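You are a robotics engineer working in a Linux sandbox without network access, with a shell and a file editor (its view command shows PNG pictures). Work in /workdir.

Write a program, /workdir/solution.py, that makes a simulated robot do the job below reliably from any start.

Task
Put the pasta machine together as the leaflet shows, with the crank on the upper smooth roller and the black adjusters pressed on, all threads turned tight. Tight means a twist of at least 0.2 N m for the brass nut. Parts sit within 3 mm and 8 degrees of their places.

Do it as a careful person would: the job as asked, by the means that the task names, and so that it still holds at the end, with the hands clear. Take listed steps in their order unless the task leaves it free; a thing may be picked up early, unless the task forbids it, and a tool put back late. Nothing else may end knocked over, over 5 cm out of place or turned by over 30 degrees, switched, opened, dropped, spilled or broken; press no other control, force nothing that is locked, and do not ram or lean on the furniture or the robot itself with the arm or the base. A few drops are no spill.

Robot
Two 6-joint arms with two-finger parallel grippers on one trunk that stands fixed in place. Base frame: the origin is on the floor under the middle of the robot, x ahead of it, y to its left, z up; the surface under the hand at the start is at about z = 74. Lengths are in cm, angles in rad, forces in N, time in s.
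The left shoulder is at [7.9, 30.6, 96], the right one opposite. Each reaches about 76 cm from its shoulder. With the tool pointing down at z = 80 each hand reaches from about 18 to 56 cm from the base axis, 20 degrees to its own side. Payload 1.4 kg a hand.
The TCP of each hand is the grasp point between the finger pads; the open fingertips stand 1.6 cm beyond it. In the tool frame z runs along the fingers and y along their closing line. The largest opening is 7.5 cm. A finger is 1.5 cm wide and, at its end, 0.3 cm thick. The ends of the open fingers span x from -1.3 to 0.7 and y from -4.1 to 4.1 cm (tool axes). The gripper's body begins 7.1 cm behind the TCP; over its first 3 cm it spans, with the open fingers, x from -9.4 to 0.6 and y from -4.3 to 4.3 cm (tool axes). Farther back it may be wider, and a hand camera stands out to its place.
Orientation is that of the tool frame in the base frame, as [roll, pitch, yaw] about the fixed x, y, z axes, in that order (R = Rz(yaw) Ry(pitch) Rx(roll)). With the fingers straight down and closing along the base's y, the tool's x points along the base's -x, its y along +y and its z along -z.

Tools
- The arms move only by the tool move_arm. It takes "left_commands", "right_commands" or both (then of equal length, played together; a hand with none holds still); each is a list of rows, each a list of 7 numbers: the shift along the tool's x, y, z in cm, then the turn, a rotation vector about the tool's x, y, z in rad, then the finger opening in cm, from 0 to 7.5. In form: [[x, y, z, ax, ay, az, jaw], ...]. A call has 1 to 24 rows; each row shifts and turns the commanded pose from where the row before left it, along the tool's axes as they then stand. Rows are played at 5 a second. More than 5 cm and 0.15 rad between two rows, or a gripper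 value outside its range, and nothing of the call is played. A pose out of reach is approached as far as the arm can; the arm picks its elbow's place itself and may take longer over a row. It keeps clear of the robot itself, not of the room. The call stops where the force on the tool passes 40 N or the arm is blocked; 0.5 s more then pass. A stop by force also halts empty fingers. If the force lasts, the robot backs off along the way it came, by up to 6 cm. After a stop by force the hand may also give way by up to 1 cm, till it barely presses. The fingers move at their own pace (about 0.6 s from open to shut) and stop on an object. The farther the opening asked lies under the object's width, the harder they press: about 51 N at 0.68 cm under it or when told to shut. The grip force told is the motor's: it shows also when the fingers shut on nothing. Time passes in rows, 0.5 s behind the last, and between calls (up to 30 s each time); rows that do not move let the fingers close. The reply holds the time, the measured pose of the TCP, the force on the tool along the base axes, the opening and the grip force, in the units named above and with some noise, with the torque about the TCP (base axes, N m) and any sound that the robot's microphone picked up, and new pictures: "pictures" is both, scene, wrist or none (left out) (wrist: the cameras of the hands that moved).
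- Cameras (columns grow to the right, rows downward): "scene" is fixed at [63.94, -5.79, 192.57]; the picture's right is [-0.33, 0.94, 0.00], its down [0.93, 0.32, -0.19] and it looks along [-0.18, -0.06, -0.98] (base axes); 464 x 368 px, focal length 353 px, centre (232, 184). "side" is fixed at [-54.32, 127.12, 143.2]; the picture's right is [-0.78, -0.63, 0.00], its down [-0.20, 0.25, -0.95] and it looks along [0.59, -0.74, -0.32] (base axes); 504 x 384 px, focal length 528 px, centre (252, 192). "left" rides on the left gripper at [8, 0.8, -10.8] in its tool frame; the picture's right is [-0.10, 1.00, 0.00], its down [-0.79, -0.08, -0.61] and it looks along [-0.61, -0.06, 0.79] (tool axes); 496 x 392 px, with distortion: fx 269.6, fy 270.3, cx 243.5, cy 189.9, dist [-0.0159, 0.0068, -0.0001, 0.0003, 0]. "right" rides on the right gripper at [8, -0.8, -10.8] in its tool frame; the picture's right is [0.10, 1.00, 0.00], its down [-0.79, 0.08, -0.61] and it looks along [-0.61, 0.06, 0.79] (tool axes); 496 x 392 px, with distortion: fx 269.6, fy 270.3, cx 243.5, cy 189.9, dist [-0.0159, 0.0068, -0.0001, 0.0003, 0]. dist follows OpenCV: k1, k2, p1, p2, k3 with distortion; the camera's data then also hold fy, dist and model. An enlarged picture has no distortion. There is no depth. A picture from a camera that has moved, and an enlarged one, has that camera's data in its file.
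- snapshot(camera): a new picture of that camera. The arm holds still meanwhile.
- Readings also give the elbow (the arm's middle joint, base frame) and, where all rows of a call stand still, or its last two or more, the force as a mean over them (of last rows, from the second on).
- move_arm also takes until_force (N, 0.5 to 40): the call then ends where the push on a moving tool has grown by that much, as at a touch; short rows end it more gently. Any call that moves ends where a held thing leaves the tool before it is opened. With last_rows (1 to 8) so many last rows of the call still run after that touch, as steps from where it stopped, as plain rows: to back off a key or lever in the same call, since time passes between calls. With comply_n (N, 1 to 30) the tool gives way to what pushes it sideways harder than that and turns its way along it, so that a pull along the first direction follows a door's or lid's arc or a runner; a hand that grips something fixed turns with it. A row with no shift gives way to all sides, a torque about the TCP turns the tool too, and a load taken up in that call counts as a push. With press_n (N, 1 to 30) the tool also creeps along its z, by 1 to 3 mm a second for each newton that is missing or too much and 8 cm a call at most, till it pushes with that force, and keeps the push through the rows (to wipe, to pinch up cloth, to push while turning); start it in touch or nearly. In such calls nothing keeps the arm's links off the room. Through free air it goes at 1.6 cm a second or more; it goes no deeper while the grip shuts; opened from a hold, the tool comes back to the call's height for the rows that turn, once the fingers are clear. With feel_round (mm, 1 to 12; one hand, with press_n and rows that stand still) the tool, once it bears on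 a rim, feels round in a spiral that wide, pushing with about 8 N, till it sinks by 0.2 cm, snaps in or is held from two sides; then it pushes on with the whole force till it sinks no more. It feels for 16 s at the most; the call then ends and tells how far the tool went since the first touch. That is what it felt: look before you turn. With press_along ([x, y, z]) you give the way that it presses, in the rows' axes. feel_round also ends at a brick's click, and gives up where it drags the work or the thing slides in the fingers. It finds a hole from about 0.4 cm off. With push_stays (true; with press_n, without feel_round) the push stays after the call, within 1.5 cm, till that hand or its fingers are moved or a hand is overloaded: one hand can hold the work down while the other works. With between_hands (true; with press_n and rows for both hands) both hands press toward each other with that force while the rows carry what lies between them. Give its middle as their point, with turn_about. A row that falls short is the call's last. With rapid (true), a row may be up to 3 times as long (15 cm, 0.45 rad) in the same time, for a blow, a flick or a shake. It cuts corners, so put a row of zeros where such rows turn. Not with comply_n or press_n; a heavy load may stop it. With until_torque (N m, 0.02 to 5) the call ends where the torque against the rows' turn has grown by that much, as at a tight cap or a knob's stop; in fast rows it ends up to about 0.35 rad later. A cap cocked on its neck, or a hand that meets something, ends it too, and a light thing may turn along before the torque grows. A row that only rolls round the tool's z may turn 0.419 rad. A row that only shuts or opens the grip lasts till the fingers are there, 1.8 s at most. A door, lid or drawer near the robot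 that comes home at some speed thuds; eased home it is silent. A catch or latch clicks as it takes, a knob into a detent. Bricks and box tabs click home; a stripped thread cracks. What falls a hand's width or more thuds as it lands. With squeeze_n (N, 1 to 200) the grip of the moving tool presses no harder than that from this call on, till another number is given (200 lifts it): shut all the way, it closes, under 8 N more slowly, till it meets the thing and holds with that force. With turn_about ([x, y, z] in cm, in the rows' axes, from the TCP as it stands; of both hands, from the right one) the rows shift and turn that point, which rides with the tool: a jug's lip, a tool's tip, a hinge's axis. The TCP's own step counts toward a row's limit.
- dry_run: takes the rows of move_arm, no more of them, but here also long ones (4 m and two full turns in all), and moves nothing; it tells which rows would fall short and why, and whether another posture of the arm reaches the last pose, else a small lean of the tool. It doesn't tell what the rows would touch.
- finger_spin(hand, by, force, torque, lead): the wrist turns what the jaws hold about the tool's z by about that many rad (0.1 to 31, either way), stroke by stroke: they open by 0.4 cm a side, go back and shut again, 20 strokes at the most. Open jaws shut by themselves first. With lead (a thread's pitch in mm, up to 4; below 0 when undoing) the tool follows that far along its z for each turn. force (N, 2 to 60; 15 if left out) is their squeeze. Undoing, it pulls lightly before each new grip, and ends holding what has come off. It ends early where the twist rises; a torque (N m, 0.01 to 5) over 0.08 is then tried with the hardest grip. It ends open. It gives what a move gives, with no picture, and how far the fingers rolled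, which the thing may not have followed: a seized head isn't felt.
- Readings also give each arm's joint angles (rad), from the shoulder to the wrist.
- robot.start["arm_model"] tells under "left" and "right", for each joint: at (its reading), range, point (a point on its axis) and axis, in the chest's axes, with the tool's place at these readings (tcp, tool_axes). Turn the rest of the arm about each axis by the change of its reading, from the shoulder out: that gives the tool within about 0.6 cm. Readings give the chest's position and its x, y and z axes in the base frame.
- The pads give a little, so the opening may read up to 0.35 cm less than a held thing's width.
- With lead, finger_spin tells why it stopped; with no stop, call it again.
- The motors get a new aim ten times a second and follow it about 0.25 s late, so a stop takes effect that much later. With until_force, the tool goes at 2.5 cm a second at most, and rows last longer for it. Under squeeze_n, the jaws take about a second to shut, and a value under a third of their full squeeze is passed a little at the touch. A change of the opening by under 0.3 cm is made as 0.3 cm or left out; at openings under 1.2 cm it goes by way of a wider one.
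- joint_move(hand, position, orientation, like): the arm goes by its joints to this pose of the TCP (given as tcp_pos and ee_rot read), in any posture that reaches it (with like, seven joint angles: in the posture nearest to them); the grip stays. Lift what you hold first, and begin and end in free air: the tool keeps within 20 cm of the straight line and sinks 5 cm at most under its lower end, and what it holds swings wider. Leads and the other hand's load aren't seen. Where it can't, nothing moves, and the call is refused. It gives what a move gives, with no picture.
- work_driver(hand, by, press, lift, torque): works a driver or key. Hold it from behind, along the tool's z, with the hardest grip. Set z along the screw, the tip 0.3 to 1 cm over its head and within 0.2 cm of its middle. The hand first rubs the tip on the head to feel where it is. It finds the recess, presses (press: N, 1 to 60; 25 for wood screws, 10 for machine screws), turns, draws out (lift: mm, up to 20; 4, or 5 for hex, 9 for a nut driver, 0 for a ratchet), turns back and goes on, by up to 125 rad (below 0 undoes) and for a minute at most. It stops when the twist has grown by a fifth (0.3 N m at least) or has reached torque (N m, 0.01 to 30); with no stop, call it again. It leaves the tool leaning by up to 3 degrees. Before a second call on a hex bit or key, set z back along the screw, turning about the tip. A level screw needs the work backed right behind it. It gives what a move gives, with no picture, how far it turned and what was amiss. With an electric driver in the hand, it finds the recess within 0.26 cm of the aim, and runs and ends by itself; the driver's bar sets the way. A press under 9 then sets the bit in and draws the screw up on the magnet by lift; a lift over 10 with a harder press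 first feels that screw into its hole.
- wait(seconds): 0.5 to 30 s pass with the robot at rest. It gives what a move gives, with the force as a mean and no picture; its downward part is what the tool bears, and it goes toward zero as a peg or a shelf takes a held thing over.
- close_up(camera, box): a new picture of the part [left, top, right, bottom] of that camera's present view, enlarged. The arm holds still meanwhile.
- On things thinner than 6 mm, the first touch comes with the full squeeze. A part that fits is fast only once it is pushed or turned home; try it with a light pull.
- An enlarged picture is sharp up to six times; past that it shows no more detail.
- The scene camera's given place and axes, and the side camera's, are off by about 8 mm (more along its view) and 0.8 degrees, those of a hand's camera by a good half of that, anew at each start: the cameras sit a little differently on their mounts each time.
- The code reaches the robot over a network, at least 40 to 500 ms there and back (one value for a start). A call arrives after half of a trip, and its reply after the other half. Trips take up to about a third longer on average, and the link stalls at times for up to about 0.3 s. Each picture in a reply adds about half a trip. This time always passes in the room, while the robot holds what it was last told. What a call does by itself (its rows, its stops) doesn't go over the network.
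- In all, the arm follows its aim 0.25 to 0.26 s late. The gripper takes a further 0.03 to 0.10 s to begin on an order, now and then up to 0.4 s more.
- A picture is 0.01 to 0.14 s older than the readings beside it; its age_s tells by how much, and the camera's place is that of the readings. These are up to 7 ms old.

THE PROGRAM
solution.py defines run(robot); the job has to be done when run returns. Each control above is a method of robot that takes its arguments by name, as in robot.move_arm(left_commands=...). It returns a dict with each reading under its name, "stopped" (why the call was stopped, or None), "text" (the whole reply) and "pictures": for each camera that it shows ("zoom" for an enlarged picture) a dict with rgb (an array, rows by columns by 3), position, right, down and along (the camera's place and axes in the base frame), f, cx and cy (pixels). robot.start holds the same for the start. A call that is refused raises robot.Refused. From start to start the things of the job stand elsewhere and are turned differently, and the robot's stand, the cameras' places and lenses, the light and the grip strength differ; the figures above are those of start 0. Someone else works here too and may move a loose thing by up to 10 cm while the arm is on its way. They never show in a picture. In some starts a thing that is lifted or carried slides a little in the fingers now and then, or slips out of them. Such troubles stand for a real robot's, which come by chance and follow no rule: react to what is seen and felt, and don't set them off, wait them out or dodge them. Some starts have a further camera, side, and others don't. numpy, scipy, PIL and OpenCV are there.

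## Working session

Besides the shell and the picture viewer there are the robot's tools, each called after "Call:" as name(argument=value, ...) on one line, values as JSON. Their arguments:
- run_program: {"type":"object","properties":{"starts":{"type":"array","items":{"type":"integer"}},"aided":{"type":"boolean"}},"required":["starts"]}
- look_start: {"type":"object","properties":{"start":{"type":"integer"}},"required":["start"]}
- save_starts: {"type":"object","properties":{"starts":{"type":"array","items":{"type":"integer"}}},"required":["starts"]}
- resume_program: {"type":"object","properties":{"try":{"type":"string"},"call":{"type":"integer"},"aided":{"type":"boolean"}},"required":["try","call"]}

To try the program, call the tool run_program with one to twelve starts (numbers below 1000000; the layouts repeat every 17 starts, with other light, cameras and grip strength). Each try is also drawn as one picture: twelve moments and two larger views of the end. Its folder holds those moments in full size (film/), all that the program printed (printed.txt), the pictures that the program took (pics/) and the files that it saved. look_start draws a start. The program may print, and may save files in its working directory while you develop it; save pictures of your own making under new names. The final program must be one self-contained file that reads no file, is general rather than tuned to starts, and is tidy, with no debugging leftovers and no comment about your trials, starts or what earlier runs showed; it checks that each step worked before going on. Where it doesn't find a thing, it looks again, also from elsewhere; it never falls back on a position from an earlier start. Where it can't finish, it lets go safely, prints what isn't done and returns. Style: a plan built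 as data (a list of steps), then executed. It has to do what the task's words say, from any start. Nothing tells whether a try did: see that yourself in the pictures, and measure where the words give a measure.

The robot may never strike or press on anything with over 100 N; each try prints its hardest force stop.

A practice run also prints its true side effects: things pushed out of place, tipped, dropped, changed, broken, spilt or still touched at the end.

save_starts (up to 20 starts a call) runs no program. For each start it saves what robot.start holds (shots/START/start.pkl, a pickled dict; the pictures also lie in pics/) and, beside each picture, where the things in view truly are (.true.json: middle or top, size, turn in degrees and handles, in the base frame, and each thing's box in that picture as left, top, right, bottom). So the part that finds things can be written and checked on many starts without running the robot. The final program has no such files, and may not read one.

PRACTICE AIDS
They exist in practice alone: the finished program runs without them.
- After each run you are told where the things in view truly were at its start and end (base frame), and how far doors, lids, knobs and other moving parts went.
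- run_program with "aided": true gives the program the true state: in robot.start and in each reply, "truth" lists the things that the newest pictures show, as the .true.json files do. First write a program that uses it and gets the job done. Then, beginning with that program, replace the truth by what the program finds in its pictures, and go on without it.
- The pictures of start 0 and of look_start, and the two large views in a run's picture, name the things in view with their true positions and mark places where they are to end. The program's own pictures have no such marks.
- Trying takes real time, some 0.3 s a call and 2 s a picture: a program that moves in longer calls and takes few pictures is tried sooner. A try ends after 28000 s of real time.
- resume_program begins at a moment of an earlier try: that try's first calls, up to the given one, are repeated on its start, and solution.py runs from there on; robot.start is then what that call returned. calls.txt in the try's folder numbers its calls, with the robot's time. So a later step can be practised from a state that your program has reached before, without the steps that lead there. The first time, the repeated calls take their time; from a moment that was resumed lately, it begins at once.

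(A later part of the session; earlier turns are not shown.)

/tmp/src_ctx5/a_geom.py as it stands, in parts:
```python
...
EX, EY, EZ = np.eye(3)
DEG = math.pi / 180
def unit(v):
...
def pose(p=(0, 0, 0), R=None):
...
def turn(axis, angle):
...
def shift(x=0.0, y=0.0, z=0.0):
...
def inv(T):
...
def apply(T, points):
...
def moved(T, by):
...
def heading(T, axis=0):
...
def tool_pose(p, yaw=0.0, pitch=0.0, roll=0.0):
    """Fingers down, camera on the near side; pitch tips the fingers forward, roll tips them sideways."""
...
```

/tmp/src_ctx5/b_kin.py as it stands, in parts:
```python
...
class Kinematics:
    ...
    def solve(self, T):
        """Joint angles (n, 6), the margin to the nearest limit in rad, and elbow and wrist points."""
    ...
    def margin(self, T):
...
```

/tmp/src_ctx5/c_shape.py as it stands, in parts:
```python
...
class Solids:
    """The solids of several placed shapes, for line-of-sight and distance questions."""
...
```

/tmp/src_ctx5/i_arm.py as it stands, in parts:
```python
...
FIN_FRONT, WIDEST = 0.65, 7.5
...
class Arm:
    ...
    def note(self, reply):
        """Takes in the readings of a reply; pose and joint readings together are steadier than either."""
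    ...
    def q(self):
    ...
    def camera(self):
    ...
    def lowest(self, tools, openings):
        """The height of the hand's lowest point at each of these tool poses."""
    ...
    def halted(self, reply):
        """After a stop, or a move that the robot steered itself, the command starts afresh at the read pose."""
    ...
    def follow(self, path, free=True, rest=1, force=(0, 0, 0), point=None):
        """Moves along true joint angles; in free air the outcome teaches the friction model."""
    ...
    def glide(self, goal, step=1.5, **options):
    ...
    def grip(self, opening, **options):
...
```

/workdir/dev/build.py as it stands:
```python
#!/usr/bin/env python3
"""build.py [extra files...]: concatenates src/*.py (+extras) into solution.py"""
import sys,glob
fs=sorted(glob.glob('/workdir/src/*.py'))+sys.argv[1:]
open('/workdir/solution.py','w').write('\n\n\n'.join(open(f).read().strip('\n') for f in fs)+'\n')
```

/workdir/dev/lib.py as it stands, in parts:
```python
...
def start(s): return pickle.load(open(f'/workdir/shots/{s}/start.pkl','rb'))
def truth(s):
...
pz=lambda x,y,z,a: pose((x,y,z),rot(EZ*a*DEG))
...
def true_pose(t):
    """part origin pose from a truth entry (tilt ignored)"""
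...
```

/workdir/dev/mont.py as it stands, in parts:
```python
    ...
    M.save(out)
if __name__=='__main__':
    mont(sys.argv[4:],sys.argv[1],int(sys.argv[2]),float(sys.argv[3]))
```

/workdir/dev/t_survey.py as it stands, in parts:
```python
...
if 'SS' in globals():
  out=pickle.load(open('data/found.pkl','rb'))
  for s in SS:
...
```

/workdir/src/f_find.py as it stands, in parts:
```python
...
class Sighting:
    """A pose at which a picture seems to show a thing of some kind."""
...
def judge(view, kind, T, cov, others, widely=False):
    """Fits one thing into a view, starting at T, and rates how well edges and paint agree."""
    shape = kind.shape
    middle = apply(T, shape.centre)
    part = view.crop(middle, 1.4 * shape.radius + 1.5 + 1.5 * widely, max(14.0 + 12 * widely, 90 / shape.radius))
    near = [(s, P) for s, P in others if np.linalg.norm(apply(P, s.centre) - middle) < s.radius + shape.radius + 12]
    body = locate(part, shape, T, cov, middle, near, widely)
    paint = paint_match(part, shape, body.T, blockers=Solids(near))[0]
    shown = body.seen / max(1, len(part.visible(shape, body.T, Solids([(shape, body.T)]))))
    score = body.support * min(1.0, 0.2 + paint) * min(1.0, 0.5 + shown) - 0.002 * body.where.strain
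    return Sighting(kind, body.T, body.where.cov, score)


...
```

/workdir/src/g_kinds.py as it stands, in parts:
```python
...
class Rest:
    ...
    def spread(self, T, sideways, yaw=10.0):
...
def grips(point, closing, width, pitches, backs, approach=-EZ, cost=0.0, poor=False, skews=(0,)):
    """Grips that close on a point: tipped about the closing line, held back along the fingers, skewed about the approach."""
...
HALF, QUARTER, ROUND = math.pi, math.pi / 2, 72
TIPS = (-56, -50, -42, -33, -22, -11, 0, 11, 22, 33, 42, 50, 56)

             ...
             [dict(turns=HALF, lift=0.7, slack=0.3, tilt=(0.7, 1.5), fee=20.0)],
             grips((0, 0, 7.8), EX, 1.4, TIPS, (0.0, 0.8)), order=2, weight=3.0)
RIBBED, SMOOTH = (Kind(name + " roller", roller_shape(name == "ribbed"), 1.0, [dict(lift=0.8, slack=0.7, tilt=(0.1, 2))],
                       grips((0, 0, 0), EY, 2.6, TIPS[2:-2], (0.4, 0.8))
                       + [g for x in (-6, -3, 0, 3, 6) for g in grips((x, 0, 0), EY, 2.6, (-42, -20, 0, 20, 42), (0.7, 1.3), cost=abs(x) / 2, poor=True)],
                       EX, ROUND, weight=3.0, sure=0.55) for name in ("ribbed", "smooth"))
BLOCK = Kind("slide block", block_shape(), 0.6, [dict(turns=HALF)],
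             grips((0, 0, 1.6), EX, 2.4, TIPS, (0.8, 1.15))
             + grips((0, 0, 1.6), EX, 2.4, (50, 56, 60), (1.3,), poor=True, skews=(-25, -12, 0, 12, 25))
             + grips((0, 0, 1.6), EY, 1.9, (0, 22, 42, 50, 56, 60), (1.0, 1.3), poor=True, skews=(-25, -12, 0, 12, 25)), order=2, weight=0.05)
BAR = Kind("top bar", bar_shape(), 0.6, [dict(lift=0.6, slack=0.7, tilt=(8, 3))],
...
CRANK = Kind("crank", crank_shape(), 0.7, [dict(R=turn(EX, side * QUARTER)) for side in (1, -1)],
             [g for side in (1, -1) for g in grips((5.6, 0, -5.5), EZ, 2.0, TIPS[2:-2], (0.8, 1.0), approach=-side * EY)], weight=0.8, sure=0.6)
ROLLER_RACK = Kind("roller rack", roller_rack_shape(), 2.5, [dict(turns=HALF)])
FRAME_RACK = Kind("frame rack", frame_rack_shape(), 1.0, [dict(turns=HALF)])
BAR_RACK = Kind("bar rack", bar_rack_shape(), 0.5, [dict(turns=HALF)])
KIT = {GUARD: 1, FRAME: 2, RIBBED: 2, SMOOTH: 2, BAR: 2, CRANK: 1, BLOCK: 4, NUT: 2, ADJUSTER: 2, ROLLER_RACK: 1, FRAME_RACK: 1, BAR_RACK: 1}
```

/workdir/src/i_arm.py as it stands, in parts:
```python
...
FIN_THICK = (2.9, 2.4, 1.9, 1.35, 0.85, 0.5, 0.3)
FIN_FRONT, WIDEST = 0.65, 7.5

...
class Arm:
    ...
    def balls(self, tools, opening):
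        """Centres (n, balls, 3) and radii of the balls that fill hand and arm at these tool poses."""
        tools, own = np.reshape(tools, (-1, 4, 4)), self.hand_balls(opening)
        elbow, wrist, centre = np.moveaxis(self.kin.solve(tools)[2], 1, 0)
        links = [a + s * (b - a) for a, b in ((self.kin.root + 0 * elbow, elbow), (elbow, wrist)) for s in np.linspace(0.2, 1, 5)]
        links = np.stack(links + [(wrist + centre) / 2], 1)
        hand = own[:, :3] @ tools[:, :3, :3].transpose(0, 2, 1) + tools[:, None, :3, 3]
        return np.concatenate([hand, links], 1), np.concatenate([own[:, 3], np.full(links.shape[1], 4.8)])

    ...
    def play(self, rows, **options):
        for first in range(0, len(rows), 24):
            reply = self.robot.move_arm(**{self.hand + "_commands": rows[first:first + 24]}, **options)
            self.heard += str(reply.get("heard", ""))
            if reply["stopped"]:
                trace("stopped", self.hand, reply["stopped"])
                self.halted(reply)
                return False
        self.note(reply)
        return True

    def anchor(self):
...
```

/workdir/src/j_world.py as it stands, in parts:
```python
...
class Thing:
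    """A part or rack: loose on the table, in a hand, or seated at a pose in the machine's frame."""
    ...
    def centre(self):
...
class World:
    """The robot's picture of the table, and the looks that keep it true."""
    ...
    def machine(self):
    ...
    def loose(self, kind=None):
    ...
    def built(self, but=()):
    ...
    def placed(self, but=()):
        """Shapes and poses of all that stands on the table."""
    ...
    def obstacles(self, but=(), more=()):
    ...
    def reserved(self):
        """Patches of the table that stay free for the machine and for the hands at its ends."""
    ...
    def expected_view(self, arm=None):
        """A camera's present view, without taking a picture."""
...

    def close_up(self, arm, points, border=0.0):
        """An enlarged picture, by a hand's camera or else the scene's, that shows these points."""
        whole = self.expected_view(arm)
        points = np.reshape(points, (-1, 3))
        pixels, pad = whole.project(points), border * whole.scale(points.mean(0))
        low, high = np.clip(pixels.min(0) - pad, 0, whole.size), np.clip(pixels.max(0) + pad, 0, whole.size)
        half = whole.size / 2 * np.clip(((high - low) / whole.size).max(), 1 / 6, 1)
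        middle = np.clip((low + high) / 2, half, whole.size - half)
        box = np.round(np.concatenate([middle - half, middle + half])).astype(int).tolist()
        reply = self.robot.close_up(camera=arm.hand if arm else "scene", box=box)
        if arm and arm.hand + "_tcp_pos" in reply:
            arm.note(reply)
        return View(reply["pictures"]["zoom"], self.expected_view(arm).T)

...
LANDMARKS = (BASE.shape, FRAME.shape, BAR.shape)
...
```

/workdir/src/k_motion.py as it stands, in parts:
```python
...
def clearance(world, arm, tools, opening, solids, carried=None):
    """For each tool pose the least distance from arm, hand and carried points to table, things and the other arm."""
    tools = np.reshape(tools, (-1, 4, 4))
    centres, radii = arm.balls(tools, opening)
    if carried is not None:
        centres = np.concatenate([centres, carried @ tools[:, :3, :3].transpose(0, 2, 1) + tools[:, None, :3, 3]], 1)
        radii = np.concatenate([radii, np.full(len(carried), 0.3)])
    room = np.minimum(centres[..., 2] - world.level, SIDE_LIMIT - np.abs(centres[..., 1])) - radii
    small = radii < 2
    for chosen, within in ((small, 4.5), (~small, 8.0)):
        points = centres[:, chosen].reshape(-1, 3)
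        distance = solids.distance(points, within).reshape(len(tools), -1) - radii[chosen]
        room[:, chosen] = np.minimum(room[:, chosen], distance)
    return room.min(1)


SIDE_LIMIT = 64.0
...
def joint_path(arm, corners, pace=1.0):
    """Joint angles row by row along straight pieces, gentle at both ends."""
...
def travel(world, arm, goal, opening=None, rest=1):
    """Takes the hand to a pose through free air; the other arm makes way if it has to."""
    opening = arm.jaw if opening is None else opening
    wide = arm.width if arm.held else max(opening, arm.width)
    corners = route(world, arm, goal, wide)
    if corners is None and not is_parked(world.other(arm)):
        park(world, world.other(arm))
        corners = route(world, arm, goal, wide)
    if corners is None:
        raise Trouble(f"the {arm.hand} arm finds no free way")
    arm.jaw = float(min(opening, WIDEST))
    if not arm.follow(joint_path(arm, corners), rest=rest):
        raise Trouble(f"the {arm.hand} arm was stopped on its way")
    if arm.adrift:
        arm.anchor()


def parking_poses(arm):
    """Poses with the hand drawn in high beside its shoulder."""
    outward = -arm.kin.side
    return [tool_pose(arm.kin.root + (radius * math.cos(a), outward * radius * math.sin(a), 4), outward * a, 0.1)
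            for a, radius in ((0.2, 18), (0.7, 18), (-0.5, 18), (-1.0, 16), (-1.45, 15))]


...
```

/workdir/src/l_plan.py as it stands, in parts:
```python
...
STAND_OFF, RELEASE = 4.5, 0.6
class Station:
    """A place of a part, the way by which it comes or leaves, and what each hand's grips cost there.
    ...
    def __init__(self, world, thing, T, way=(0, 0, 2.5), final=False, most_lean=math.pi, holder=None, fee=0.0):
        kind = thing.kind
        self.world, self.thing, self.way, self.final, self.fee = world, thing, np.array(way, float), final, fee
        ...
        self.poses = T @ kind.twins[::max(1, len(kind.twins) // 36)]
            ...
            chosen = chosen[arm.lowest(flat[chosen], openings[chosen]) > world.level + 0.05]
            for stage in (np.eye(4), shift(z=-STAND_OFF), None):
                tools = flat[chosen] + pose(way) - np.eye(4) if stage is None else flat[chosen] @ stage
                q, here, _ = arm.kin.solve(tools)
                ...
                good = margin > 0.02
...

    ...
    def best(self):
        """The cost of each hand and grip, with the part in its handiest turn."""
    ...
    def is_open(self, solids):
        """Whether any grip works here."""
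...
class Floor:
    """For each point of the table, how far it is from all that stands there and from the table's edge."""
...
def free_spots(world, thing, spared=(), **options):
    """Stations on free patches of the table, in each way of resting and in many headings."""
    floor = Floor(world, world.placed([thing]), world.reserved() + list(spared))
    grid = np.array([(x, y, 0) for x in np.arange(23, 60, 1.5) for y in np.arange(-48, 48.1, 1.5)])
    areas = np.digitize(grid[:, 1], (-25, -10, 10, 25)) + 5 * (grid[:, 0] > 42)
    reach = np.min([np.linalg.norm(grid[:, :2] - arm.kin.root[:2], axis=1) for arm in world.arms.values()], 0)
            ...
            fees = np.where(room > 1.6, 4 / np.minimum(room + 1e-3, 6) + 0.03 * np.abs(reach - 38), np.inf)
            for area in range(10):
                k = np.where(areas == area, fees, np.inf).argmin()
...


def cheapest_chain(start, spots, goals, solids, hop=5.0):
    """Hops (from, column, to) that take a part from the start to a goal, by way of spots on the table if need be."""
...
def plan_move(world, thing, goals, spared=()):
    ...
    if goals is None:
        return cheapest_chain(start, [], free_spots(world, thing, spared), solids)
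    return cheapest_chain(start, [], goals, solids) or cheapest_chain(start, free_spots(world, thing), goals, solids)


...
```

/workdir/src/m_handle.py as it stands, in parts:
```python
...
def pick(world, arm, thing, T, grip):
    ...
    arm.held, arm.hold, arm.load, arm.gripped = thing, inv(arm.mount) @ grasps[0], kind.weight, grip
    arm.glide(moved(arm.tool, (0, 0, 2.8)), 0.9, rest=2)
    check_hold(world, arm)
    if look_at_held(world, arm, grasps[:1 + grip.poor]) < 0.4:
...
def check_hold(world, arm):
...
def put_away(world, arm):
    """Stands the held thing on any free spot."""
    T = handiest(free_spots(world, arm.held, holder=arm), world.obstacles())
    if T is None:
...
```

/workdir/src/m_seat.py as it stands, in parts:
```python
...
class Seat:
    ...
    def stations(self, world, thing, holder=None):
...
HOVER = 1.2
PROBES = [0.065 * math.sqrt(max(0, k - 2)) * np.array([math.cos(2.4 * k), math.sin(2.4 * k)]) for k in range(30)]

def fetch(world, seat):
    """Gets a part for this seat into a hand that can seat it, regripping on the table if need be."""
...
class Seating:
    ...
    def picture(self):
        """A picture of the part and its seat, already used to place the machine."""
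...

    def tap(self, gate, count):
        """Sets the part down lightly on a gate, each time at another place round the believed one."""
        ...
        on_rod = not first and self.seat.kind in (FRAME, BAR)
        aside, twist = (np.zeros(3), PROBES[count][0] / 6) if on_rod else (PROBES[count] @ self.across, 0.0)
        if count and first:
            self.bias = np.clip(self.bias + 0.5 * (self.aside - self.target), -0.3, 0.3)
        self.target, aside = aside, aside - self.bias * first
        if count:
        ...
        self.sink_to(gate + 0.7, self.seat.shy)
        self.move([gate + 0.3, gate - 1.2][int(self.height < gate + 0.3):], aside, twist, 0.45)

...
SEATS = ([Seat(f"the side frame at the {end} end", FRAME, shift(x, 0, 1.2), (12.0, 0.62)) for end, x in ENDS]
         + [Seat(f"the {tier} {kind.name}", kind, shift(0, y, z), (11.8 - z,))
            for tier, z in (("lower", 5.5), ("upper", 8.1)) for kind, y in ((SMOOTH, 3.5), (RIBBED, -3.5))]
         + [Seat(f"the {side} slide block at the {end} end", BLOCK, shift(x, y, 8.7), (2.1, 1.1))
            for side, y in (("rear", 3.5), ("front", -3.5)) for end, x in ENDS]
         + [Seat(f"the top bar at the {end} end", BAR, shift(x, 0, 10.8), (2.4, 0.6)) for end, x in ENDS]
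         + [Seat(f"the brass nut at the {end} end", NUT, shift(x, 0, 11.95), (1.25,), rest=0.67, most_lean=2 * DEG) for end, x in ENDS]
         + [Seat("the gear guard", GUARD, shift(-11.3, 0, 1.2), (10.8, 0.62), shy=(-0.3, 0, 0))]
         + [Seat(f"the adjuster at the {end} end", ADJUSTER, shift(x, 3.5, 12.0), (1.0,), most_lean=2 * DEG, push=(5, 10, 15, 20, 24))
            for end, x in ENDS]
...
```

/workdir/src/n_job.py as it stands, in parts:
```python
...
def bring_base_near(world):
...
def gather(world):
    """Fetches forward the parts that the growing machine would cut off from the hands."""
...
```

```bash
cd /workdir; python3 - <<'EOF'
def sub(f,a,b,n=1):
    s=open('src/'+f).read(); assert s.count(a)>=1,(f,a); open('src/'+f,'w').write(s.replace(a,b) if n==0 else s.replace(a,b,n))
sub('f_find.py',"min(1.0, 0.2 + paint) *","min(1.0, 0.2 + 0.35 * widely + paint) *")
sub('g_kinds.py',"order=2, weight=3.0)\nRIBBED","order=2, weight=3.9)\nRIBBED")
sub('g_kinds.py',"""EX, ROUND, weight=3.0, sure=0.55) for name in ("ribbed", "smooth"))""","""EX, ROUND, weight, sure=0.55) for name, weight in (("ribbed", 3.0), ("smooth", 4.2)))""")
# visibility of the machine at final stations
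sub('l_plan.py',"""            for stage in (np.eye(4), shift(z=-STAND_OFF), None):
""","""            if final:
                chosen = chosen[world.shows_machine(arm, flat[chosen] + pose(way) - np.eye(4))]
            for stage in (np.eye(4), shift(z=-STAND_OFF), None):
""")
sub('j_world.py',"""    def close_up(self, arm, points, border=0.0):""","""    def shows_machine(self, arm, tools):
        \"\"\"For each tool pose, whether the hand's camera has a good part of the base, a frame or a bar in its picture.\"\"\"
        view, cameras, shares = self.expected_view(arm), tools @ arm.mount, [np.zeros(len(tools))]
        for shape, T in self.built():
            if shape in LANDMARKS:
                local = (apply(T, shape.spots) - cameras[:, None, :3, 3]) @ cameras[:, :3, :3]
                shares.append((np.abs(local[..., :2]) * view.f < local[..., 2:] * view.size / 2).all(2).mean(1))
        return np.max(shares, 0) > 0.45

    def close_up(self, arm, points, border=0.0):""")
# own arm against the carried thing
sub('k_motion.py',"""    if carried is not None:
        centres = np.concatenate([centres, carried @ tools[:, :3, :3].transpose(0, 2, 1) + tools[:, None, :3, 3]], 1)
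        radii = np.concatenate([radii, np.full(len(carried), 0.3)])
    room = np.minimum(centres[..., 2] - world.level, SIDE_LIMIT - np.abs(centres[..., 1])) - radii
""","""    own = np.inf
    if carried is not None:
        points = carried @ tools[:, :3, :3].transpose(0, 2, 1) + tools[:, None, :3, 3]
        own = np.linalg.norm(points[:, :, None] - centres[:, None, radii == LINK_RADIUS][:, :, :5], axis=3).min((1, 2)) - LINK_RADIUS - 1
        centres, radii = np.concatenate([centres, points], 1), np.concatenate([radii, np.full(len(carried), 0.3)])
    room = np.minimum(centres[..., 2] - world.level, SIDE_LIMIT - np.abs(centres[..., 1])) - radii
""")
sub('k_motion.py',"    return room.min(1)\n","    return np.minimum(room.min(1), own)\n")
sub('i_arm.py',"np.full(links.shape[1], 4.8)","np.full(links.shape[1], LINK_RADIUS)")
sub('i_arm.py',"FIN_FRONT, WIDEST = 0.65, 7.5","FIN_FRONT, WIDEST, LINK_RADIUS = 0.65, 7.5, 4.8")
sub('k_motion.py',"""    outward = -arm.kin.side
    return [tool_pose(arm.kin.root + (radius * math.cos(a), outward * radius * math.sin(a), 4), outward * a, 0.1)
            for a, radius in ((0.2, 18), (0.7, 18), (-0.5, 18), (-1.0, 16), (-1.45, 15))]
""","""    outward = -arm.kin.side
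    places = ((0.2, 26), (0.6, 26)) if arm.held else ((0.2, 18), (0.7, 18), (-0.5, 18), (-1.0, 16), (-1.45, 15))
    return [tool_pose(arm.kin.root + (radius * math.cos(a), outward * radius * math.sin(a), 4), outward * a, 0.1) for a, radius in places]
""")
# slips
sub('k_motion.py',"""    if not arm.follow(joint_path(arm, corners), rest=rest):
        raise Trouble""","""    arrived = arm.follow(joint_path(arm, corners), rest=rest)
    check_hold(world, arm)
    if not arrived:
        raise Trouble""")
sub('i_arm.py',"""                self.halted(reply)
                return False
""","""                self.halted(reply)
                if "left the tool" in reply["stopped"]:
                    self.note(self.robot.wait(seconds=1.0))
                return False
""")
sub('m_handle.py',"""    arm.glide(moved(arm.tool, (0, 0, 2.8)), 0.9, rest=2)
    check_hold""","""    arm.glide(moved(arm.tool, (0, 0, 2.8)), 0.9, rest=2)
    check_hold""")
# taps
sub('m_seat.py',"PROBES = [0.065 * math.sqrt(max(0, k - 2)) * np.array([math.cos(2.4 * k), math.sin(2.4 * k)]) for k in range(30)]",
 "PROBES = [math.sqrt(max(0, k - 2)) * np.array([math.cos(2.4 * k), math.sin(2.4 * k)]) for k in range(32)]")
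sub('m_seat.py',"""        aside, twist = (np.zeros(3), PROBES[count][0] / 6) if on_rod else (PROBES[count] @ self.across, 0.0)
        if count and first:
            self.bias = np.clip(self.bias + 0.5 * (self.aside - self.target), -0.3, 0.3)
""","""        aside, twist = (np.zeros(3), PROBES[count][0] / 90) if on_rod else (self.probe(count), 0.0)
        if count and first:
            self.bias = np.clip(self.bias + 0.65 * (self.aside - self.target), -1.0, 1.0)
""")
sub('m_seat.py',"""    def tap(self, gate, count):""","""    def probe(self, count):
        \"\"\"A place on a spiral round the believed one, drawn out along the camera's line of sight.\"\"\"
        sight = self.across @ unit(self.T[:3, 3] + self.place - apply(inv(self.world.machine), self.arm.camera[:3, 3]))
        spot = PROBES[count] * (0.075 if self.seat.kind.shape.radius > 3 else 0.06)
        return (spot + 0.6 * sight * (spot @ sight)) @ self.across

    def tap(self, gate, count):""")
sub('m_seat.py',"[gate + 0.3, gate - 1.2][int","[gate + 0.3, gate - 1.4][int")
sub('g_kinds.py',"""             + grips((0, 0, 1.6), EX, 2.4, (50, 56, 60), (1.3,), poor=True, skews=(-25, -12, 0, 12, 25))
             + grips((0, 0, 1.6), EY, 1.9, (0, 22, 42, 50, 56, 60), (1.0, 1.3), poor=True, skews=(-25, -12, 0, 12, 25)), order=2, weight=0.05)""",
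"""             + [g for closing, width in ((EX, 2.4), (EY, 1.9))
                for g in grips((0, 0, 1.6), closing, width, (0, 22, 42, 50, 54, 57), (1.0, 1.3, 1.7), poor=True, skews=SKEWS)], order=2, weight=0.05)""")
sub('g_kinds.py',"TIPS = (-56,","SKEWS = (-32, -22, -11, 0, 11, 22, 32)\nTIPS = (-56,")
EOF
cat > dev/t_plan.py <<'EOF'
from lib import *
import lib; lib.trace=lambda *a: None
cv2.setNumThreads(1)
class Fake:
    def __init__(s): s.start=start(0)
found=pickle.load(open('data/found.pkl','rb'))
def true_world(L):
    w=World(Fake()); K={k.name:k for k in KIT}; w.outline=np.array([(24,-58),(24,60),(85,60),(85,-58)],np.float32)
    for a in w.arms.values(): a.read=a.kin.solve(parking_poses(a)[0])[0][0]
    add=lambda k,T: w.things.append(Thing(Sighting(k,T,spread(.1,1),1)))
    for t in truth(L):
        n=t['name']
        if 'base' in n: w.calibration.machine=true_pose(t); w.has_machine=True
        elif 'crank' in n: add(CRANK,pz(*t['centre'],t['yaw'])@shift(-4,-2.75,0)@turn(EX,QUARTER))
        elif 'nut' not in n:
            T=true_pose(t)
            if 'bar' in n: T=pz(*t['centre'],t['yaw'])@shift(z=-1.1)
            add(K[n],T)
    for n,T,_ in found[L+17]:
        if 'rack' in n or n in('adjuster','brass nut'): add(K[n],moved(T,(0,0,74-apply(T,K[n].shape.corners)[:,2].min())))
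    return w
def sim(L):
    w=true_world(L); t0=time.time(); out=['%d'%L]; hand={}
    def pick_(world,arm,thing,T,grip):
        hand['t']=thing; out.append('%s%s%.0f%s'%(thing.kind.name.split()[-1][:2],arm.hand[0].upper(),math.degrees(math.acos(-(T@grip.T)[2,2])),'p'*grip.poor)); return True
    def put_(world,arm,T): hand['t'].T=T; out[-1]+='~'
    lib.pick=pick_; lib.put_down=put_; lib.use=lambda w,a:a; lib.look_over_table=lambda w:None
    def slide(w): w.calibration.machine=w.berth; out.append('berth%s'%w.berth[:2,3].round().tolist()); w.berth=None
    lib.slide_base=slide
    try:
        bring_base_near(w); gather(w); out.append('|')
        for s in SEATS:
            try: arm,T=fetch(w,s); hand['t'].seat=inv(w.machine)@T; out[-1]=out[-1][2:] if not out[-2].endswith('~') else out[-1]
            except Trouble as e:
                out.append('FAIL(%s %s)'%(e,[t.centre[:2].round().astype(int).tolist() for t in w.loose(s.kind)]))
                if w.loose(s.kind): w.loose(s.kind)[0].seat=s.T
    except Trouble as e: out.append('FAIL(%s)'%e)
    print(' '.join(out),'%.0fs'%(time.time()-t0),flush=True)
if __name__=='__main__':
    for L in sys.argv[1:]: sim(int(L))
EOF
cd dev; (python3 t_plan.py 0 1 2 3 4 5 6 7 8 > /tmp/p1 2>&1 & python3 t_plan.py 9 10 11 12 13 14 15 16 > /tmp/p2 2>&1; wait); cat /tmp/p1 /tmp/p2
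```

```text
0 blL11~ blL0~ berth[41.0, -3.0] | frR42~ frL22 R33 L22 L11 roL43p~ roR0 L11 L33 L50 L11 R42 R22 R22 R0 FAIL(no brass nut is in sight []) L50 adR43~ adL0 adR16~ adR30~ adR0 R22 45s
1 crR22~ blL0~ blL11~ blL11~ adR0~ berth[37.0, 8.0] | frR22~ frR42 R33 L10 L40 L33 L20 L11 L22 L11 R11 L22 R33 nuL50~ nuL0 nuR33~ nuR0 L42 adR41~ adL45~ adL0 adR31~ adR0 R22 47s
2 berth[43.0, 0.0] | frR22~ frL42~ frL22 R33 L22 L11 L0 L0 L22 R50 L0 R50 L22 R11 nuL42~ nuL0 R0 L33 adR29~ adL0 adR44~ adR0 crR0~ crR22 35s
3 crR11~ blR11~ blL0~ berth[39.0, -3.0] | frR33~ frL22 R33 L22 L11 L33 L11 L11 R11 L11 L22 R22 R11 R0 R0 guL50~ guL22 adR29~ adL0 adR46~ adR0 R22 22s
4 crR0~ blR33~ berth[37.0, 6.0] | frR33~ frR33 R33 L11 L15 roL20p~ roL10 roL20p~ roL10 R50 R0 L11 L22 R22 baR0p~ baR11 L0 R0 L42 adR10~ adR30~ adL0 adR17~ adR45~ adR0 R22 52s
5 crR0~ berth[37.0, -4.0] | frR22~ frL22 R33 L22 L15 roL10p~ roL11 L11 R11 R0 L33 blL50~ blL33 R22 baR0~ baR0 FAIL(no brass nut is in sight []) FAIL(no brass nut is in sight []) guL56~ guL22 adL44~ adL0 adR10~ adR45~ adR0 R22 30s
6 crR0~ blR11~ blL0~ blL0~ berth[39.0, 3.0] | frR33~ frL22 R33 L15 L0 L0 L0 R42 R33 L11 L50 R33 baR50p~ baR11 nuR50~ nuL0 FAIL(no brass nut is in sight []) guL56~ guL11 adR29~ adL0 adR10~ adR45~ adR0 R22 42s
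7 crL0~ nuR11~ berth[37.0, -4.0] | R11 R22 L22 L11 L22 L42 L11 R42 R33 blL54p~ blL33 R22 baR0~ baR0 R0 nuR42~ nuR0 guL56~ guL33 adR26~ adL0 adR3~ adR30~ adR0 FAIL(no hand can get at the crank [[40, 48]]) 30s
8 berth[41.0, 3.0] | frR22~ frR33 R33 L15 L15 L11 L0 L11 R11 R50 L22 L33 R11 nuR0~ nuL0 nuR50~ nuR0 L50 adR29~ adL0 adR42~ adR0 crL22~ crR33 26s
9 crR0~ blL0~ blR33~ berth[37.0, 8.0] | frR33~ frR42 frR50~ frR33 L11 L15 L0 L0 L11 R11 R33 blL50~ blL22 R22 baR42p~ baR11 L0 R0 guL56~ guL0 adR42~ adL45~ adL0 adR45~ adR0 R22 37s
10 crR0~ blL0~ blR11~ blL0~ berth[37.0, 4.0] adR10~ | frR22~ frR33 R33 L11 L30 L10 L10 L11 R11 L0 blL50~ blL22 R42 baR56p~ baR11 nuR50~ nuL0 R0 L42 adR27~ adL0 adR45~ adR0 R22 47s
11 crR0~ blL0~ blL0~ berth[39.0, -2.0] | R22 R22 L11 L22 L33 L11 L22 L11 L42 R33 R11 R22 R0 nuR50~ nuL0 guL56~ guR33 adR28~ adR0 adR1~ adR30~ adL0 crR0~ crL33 47s
12 crR22~ blR11~ nuR0~ nuL22~ berth[37.0, 9.0] | R22 frR33~ frL33 L11 L22 L20 L22 L11 L11 R22 L22 R33 baL33p~ baL0 R0 L0 guL56~ guR11 adR43~ adR0 adR0~ adL45~ adL0 crR0~ crL33 33s
13 crL0~ adR1~ berth[39.0, 0.0] | frR42~ frL22 frR50~ frR33 L22 L11 L15 L11 blL50p~ blL11 blR54p~ blR11 blL54p~ blL11 blR57p~ blR11 R22 R22 nuR33~ nuL0 R0 guL50~ guL33 adR30~ adL0 adR45~ adR0 crL0~ crR33 59s
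14 crR11~ berth[39.0, 2.0] | frR22~ frL22 R33 L22 L11 roL30p~ roL11 L11 R42 R42 R56 FAIL(no hand can get at the slide block [[77, 29]]) R42 R11 nuR50~ nuL0 nuR33~ nuR0 L56 adR29~ adL0 adR44~ adR0 R22 22s
15 crR0~ berth[39.0, -3.0] | frR22~ frL22 R33 L11 L11 L42 L0 L11 L42 blL42p~ blL11 blL50p~ blL33 L22 baR0~ baR0 R0 nuR33~ nuR0 guL56~ guL22 adR29~ adL0 adR0~ adR30~ adR0 R22 41s
16 crL0~ blL0~ blR11~ berth[39.0, 2.0] | frR50~ frL22 frR50~ frR33 L22 L11 L10 roL46p~ roR11 L11 R11 L11 L22 R33 baR22p~ baR11 nuR50~ nuL0 nuR33~ nuR0 L56 adR3~ adR30~ adL0 adR1~ adR45~ adR0 crL11~ crR22 49s
```

```bash
cd /workdir/dev; sed -n 1,48p ../src/b_kin.py; python3 - <<'EOF'
from t_plan import *
w=true_world(14); t=[t for t in w.loose(BLOCK) if t.centre[0]>75][0]; print(t.centre,heading(t.T)/DEG)
a=w.arms['left']; print(a.kin.root,a.kin.limits.T)
tools=np.array([t.T@g.T for g in BLOCK.grips]); q,m,_=a.kin.solve(tools); low=a.lowest(tools,np.array([g.width+g.slack for g in BLOCK.grips]))
for k in np.argsort(-m)[:8]: print(m[k],q[k],low[k]-74,tools[k][:3,3],math.acos(-tools[k][2,2])/DEG)
EOF
```

```text
# ---------------------------------------------------------------- arm kinematics

class Kinematics:
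    """Closed-form model of one arm: swivel, shoulder, elbow, wrist pitch, wrist roll, tool spin."""

    UPPER, FORE, FORE_BEND = 26.4, math.hypot(24.5, 6.0), math.atan2(24.5, 6.0)
    OUTSET, NECK, REACH, CRANK = 2.0, 7.4, 16.63, 4.4
    HOME = np.diag([-1.0, 1.0, -1.0])

    def __init__(self, start, hand):
        model = start["arm_model"][hand]
        chest = np.array(start["chest position"], float)
        self.root = np.array([model["point"][0][0], model["point"][0][1], model["point"][1][2]]) + chest
        self.side = -1.0 if hand == "left" else 1.0
        self.limits = np.array([model["range"][i] for i in (0, 1, 3, 4, 5, 6)])

    def solve(self, T):
        """Joint angles (n, 6), the margin to the nearest limit in rad, and elbow and wrist points."""
        T = np.asarray(T).reshape(-1, 4, 4)
        R = T[:, :3, :3]
        centre = T[:, :3, 3] - self.REACH * R[:, :, 2] - self.CRANK * R[:, :, 0] - self.root
        swivel = np.arctan2(centre[:, 1], centre[:, 0])
        c, s = np.cos(swivel)[:, None], np.sin(swivel)[:, None]
        B = R @ self.HOME
        M0, M1, M2 = c * B[:, 0] + s * B[:, 1], c * B[:, 1] - s * B[:, 0], B[:, 2]
        pitch = np.arctan2(M0[:, 2], M2[:, 2])
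        roll = -np.arcsin(np.clip(M1[:, 2], -1, 1))
        spin = np.arctan2(M1[:, 0], M1[:, 1])
        r = np.hypot(centre[:, 0], centre[:, 1]) - self.OUTSET + self.NECK * np.sin(pitch)
        z = centre[:, 2] + self.NECK * np.cos(pitch)
        span = np.hypot(r, z)
        cos = (span ** 2 - self.UPPER ** 2 - self.FORE ** 2) / (2 * self.UPPER * self.FORE)
        bend = np.arccos(np.clip(cos, -1, 1))
        shoulder = np.arctan2(r, z) - np.arctan2(self.FORE * np.sin(bend), self.UPPER + self.FORE * np.cos(bend))
        elbow = bend - self.FORE_BEND + math.pi / 2
        q = np.stack([self.side * swivel, shoulder, elbow, pitch - shoulder - elbow + math.pi,
                      math.pi / 2 - self.side * roll, -self.side * spin], 1)
        margin = np.minimum(q - self.limits[:, 0], self.limits[:, 1] - q).min(1)
        margin = np.minimum(margin, np.where(cos < 1, bend - 0.25, -0.25 - (span - self.UPPER - self.FORE) / 10))
        out = np.concatenate([c, s, 0 * c], 1)
        joint = lambda radius, height: self.root + (radius[:, None] + self.OUTSET) * out + height[:, None] * EZ
        points = np.stack([joint(self.UPPER * np.sin(shoulder), self.UPPER * np.cos(shoulder)), joint(r, z),
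                           centre + self.root], 1)
        return q, margin, points

    def margin(self, T):
        return self.solve(T)[1]

[77.4   28.9   74.955] 139.0
[ 5.99 30.   96.  ] [[-2.583 -1.536  0.035 -1.536  0.035 -2.059]
 [ 3.019  2.059  3.054  1.536  3.107  2.059]]
0.16966869863957035 [-0.016  1.418  0.66   0.075  1.426 -0.095] 0.273927145166752 [75.992 29.123 76.526] 57.0
0.10046806167084799 [-0.015  1.456  0.591  0.107  1.427 -0.094] 0.056071531160739596 [76.323 29.071 76.308] 57.0
0.037835100656832876 [-0.014  1.49   0.528  0.136  1.427 -0.094] -0.10732017934375904 [76.572 29.031 76.145] 57.0
0.006917077618299683 [0.083 1.494 0.497 0.19  1.887 0.214] 0.273927145166752 [76.037 28.483 76.526] 57.0
-0.00028902808462408225 [-0.053  1.497  0.49   0.195  1.251 -0.217] 0.273927145166752 [76.052 29.364 76.526] 57.0
-0.06126276673275252 [-0.014  1.511  0.429  0.266  1.433 -0.101] 1.1084564537613346 [76.042 29.115 76.599] 54.0
-0.12280318002299986 [0.081 1.561 0.367 0.252 1.885 0.213] 0.056071531160739596 [76.357 28.581 76.308] 57.0
-0.1375636422271737 [-0.051  1.568  0.353  0.261  1.253 -0.216] 0.056071531160739596 [76.369 29.255 76.308] 57.0
```

```bash
cd /workdir/dev; python3 - <<'EOF'
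from t_plan import *
w=true_world(14); t=[t for t in w.loose(BLOCK) if t.centre[0]>75][0]
a=w.arms['left']
tools=np.array([t.T@g.T for g in BLOCK.grips]); q,m,_=a.kin.solve(tools)
for k in np.argsort(-m)[:2]:
    print([(x.kind.name,x.centre.round(0).tolist(),round(float(clearance(w,a,tools[k],3,Solids([(x.shape,x.T)]))[0]),2)) for x in w.loose() if x is not t and np.linalg.norm(x.centre-t.centre)<28])
print(Station(w,t,t.T).best.min())
w=true_world(7); print([(x.kind.name,x.centre[:2].round(0).tolist(),round(heading(x.T)/DEG)) for x in w.loose() if x.kind in (CRANK,ROLLER_RACK,FRAME_RACK,BAR_RACK)],w.machine[:3,3],heading(w.machine)/DEG)
EOF
```

```text
[('gear guard', [70.0, 17.0, 79.0], 0.27), ('ribbed roller', [52.0, 36.0, 77.0], 0.27), ('smooth roller', [68.0, 43.0, 75.0], 0.27)]
[('gear guard', [70.0, 17.0, 79.0], 0.06), ('ribbed roller', [52.0, 36.0, 77.0], 0.06), ('smooth roller', [68.0, 43.0, 75.0], 0.06)]
4.730925630191557
[('crank', [36.0, 1.0], -84), ('roller rack', [41.0, 29.0], 95), ('frame rack', [55.0, -30.0], 95), ('bar rack', [35.0, -32.0], 78)] [51.369 -2.4   74.   ] -91.0
```

```bash
cd /workdir/dev; cat > /tmp/d.py <<'EOF'
from t_plan import *
import t_plan
_mr=lib.make_room
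def mr(w,things):
    t=things[0]
    if t.centre[0]>75 or t.kind is CRANK:
        solids=w.obstacles([t]); st=Station(w,t,t.T); print('open',st.is_open(solids),t.centre,heading(t.T)/DEG)
        if t.kind is BLOCK: print([(round(c,1)) for c in st.best[np.isfinite(st.best)]], 'lens',len(st.grips))
        spots=free_spots(w,t); print(len(spots))
        seat=[s for s in SEATS if s.kind is t.kind][-1]; goals=seat.stations(w,t); print('goal',[(g.is_open(solids),np.flatnonzero(np.isfinite(g.best))) for g in goals])
        print('start',np.flatnonzero(np.isfinite(st.best)))
        print('spots sharing',[s.poses[0][:2,3].round().tolist() for s in spots if (np.isfinite(s.best)&np.isfinite(st.best)).any()][:12])
        print('all',{tuple(apply(s.poses[0],t.shape.centre)[:2].round().tolist()) for s in spots})
    return _mr(w,things)
lib.make_room=mr
sim(int(sys.argv[1]))
EOF
cp /tmp/d.py t_d.py; (python3 t_d.py 14 > /tmp/p1 2>&1 & python3 t_d.py 7 >/tmp/p2 2>&1; wait); cut -c1-700 /tmp/p1 /tmp/p2
```

```text
open False [77.4   28.9   74.955] 139.0
[] lens 556
43
goal [(True, array([ 14,  15,  17,  19,  21,  23,  24,  25,  40,  41,  43,  45,  47,  49,  50,  51, 566, 567, 568, 569, 570, 571, 573, 575, 577, 579, 580, 581, 592, 593, 594, 595,
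       596, 597, 599, 601, 603, 605, 606, 607]))]
start []
spots sharing []
all {(44.0, -38.0), (32.0, 24.0), (50.0, -48.0), (42.0, 48.0), (28.0, 0.0), (48.0, -48.0), (35.0, 48.0), (56.0, 22.0), (36.0, 48.0), (30.0, -33.0), (58.0, 22.0), (29.0, -24.0), (34.0, 24.0), (30.0, -34.0)}
14 crR11~ berth[39.0, 2.0] | frR22~ frL22 R33 L22 L11 roL30p~ roL11 L11 R42 R42 R56 FAIL(no hand can get at the slide block [[77, 29]]) R42 R11 nuR50~ nuL0 nuR33~ nuR0 L56 adR29~ adL0 adR44~ adR0 R22 22s
open True [39.5 48.  75. ] 90.0
120
goal [(True, array([82, 83, 84, 85, 86, 87, 88, 89, 90, 91])), (True, array([ 50,  51, 108, 109, 110, 111, 138, 139, 140, 141, 142, 143]))]
start [ 5  6  7  8  9 24 25 26 27 28 29 30 31 33 35]
spots sharing [[36.0, 45.0], [55.0, 17.0], [38.0, 45.0], [37.0, 44.0], [57.0, 20.0], [40.0, 44.0], [40.0, 43.0], [59.0, 19.0], [43.0, 43.0], [42.0, 44.0], [62.0, 20.0], [45.0, 44.0]]
all {(42.0, 48.0), (36.0, -48.0), (59.0, 18.0), (59.0, 15.0), (59.0, 21.0), (59.0, 24.0), (38.0, -48.0), (40.0, -48.0), (58.0, 15.0), (42.0, -48.0), (59.0, 20.0), (42.0, 46.0), (59.0, 16.0), (41.0, -48.0), (38.0, 48.0), (44.0, -46.0), (40.0, 48.0), (42.0, -46.0), (46.0, -46.0)}
7 crL0~ nuR11~ berth[37.0, -4.0] | R11 R22 L22 L11 L22 L42 L11 R42 R33 blL54p~ blL33 R22 baR0~ baR0 R0 nuR42~ nuR0 guL56~ guL33 adR26~ adL0 adR3~ adR30~ adR0 FAIL(no hand can get at the crank [[40, 48]]) 28s
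```

```bash
cd /workdir; cat > dev/ed.py <<'EOF'
def sub(f,a,b,n=1):
    s=open('/workdir/src/'+f).read(); assert s.count(a)>=1,(f,a); open('/workdir/src/'+f,'w').write(s.replace(a,b) if n==0 else s.replace(a,b,n))
EOF
cd dev; python3 - <<'EOF'
from ed import sub
sub('l_plan.py',"floor = Floor(world, world.placed([thing]), world.reserved() + list(spared))","floor = Floor(world, world.placed([thing]), spared)")
sub('l_plan.py',"cheapest_chain(start, [], free_spots(world, thing, spared), solids)","cheapest_chain(start, [], free_spots(world, thing, world.reserved() + list(spared)), solids)")
sub('l_plan.py',"areas = np.digitize(grid[:, 1], (-25, -10, 10, 25)) + 5 * (grid[:, 0] > 42)","areas = np.digitize(grid[:, 1], (-25, -10, 0, 10, 25)) + 6 * (grid[:, 0] > 42)")
sub('l_plan.py',"for area in range(10):","for area in range(12):")
sub('m_handle.py',"free_spots(world, arm.held, holder=arm)","free_spots(world, arm.held, world.reserved(), holder=arm)")
s=open('t_d.py').read()
s=s.replace("        if t.kind is BLOCK: print(","""        a=w.arms['left']; tools=np.array([t.T@g.T for g in t.kind.grips]); m=a.kin.margin(tools); k=m.argmax()
        for tt in (tools[k],tools[k]@shift(z=-4.5),moved(tools[k],(0,0,2.5))): print(a.kin.margin(tt),[(x.kind.name,x.centre.round(0).tolist(),round(float(clearance(w,a,tt,3,Solids([(x.shape,x.T)]))[0]),2)) for x in w.loose() if x is not t and clearance(w,a,tt,3,Solids([(x.shape,x.T)]))[0]<.2],clearance(w,a,tt,3,solids))
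        if 0: print(""")
open('t_d.py','w').write(s)
EOF
(python3 t_d.py 14 > /tmp/p1 2>&1 & python3 t_d.py 7 >/tmp/p2 2>&1; wait); head -4 /tmp/p1 | cut -c1-400;  tail -1 /tmp/p2
```

```text
open False [77.4   28.9   74.955] 139.0
[0.17] [('roller rack', [49.0, 35.0, 76.0], -0.45)] [-0.454]
[0.63] [] [1.407]
[0.182] [('roller rack', [49.0, 35.0, 76.0], 0.18)] [0.183]
7 crL0~ nuR11~ berth[37.0, -4.0] | R11 R22 L22 L11 L22 L42 L11 R42 R33 blL54p~ blR11 R22 baR0p~ baR0 R0 nuR42~ nuR0 guL56~ guL33 adR26~ adL0 adR3~ adR30~ adR0 crL11~ crR22~ crR11 46s
```

```bash
cd /workdir; cat >> dev/trace.py <<'EOF'
_print=print
def print(*a,file=None):
    _print(*a,file=file) if file else _print(' '.join(map(str,a))[:110])
EOF
python3 dev/build.py dev/trace.py && python3 -c "import solution"
```

```text
(no output)
```

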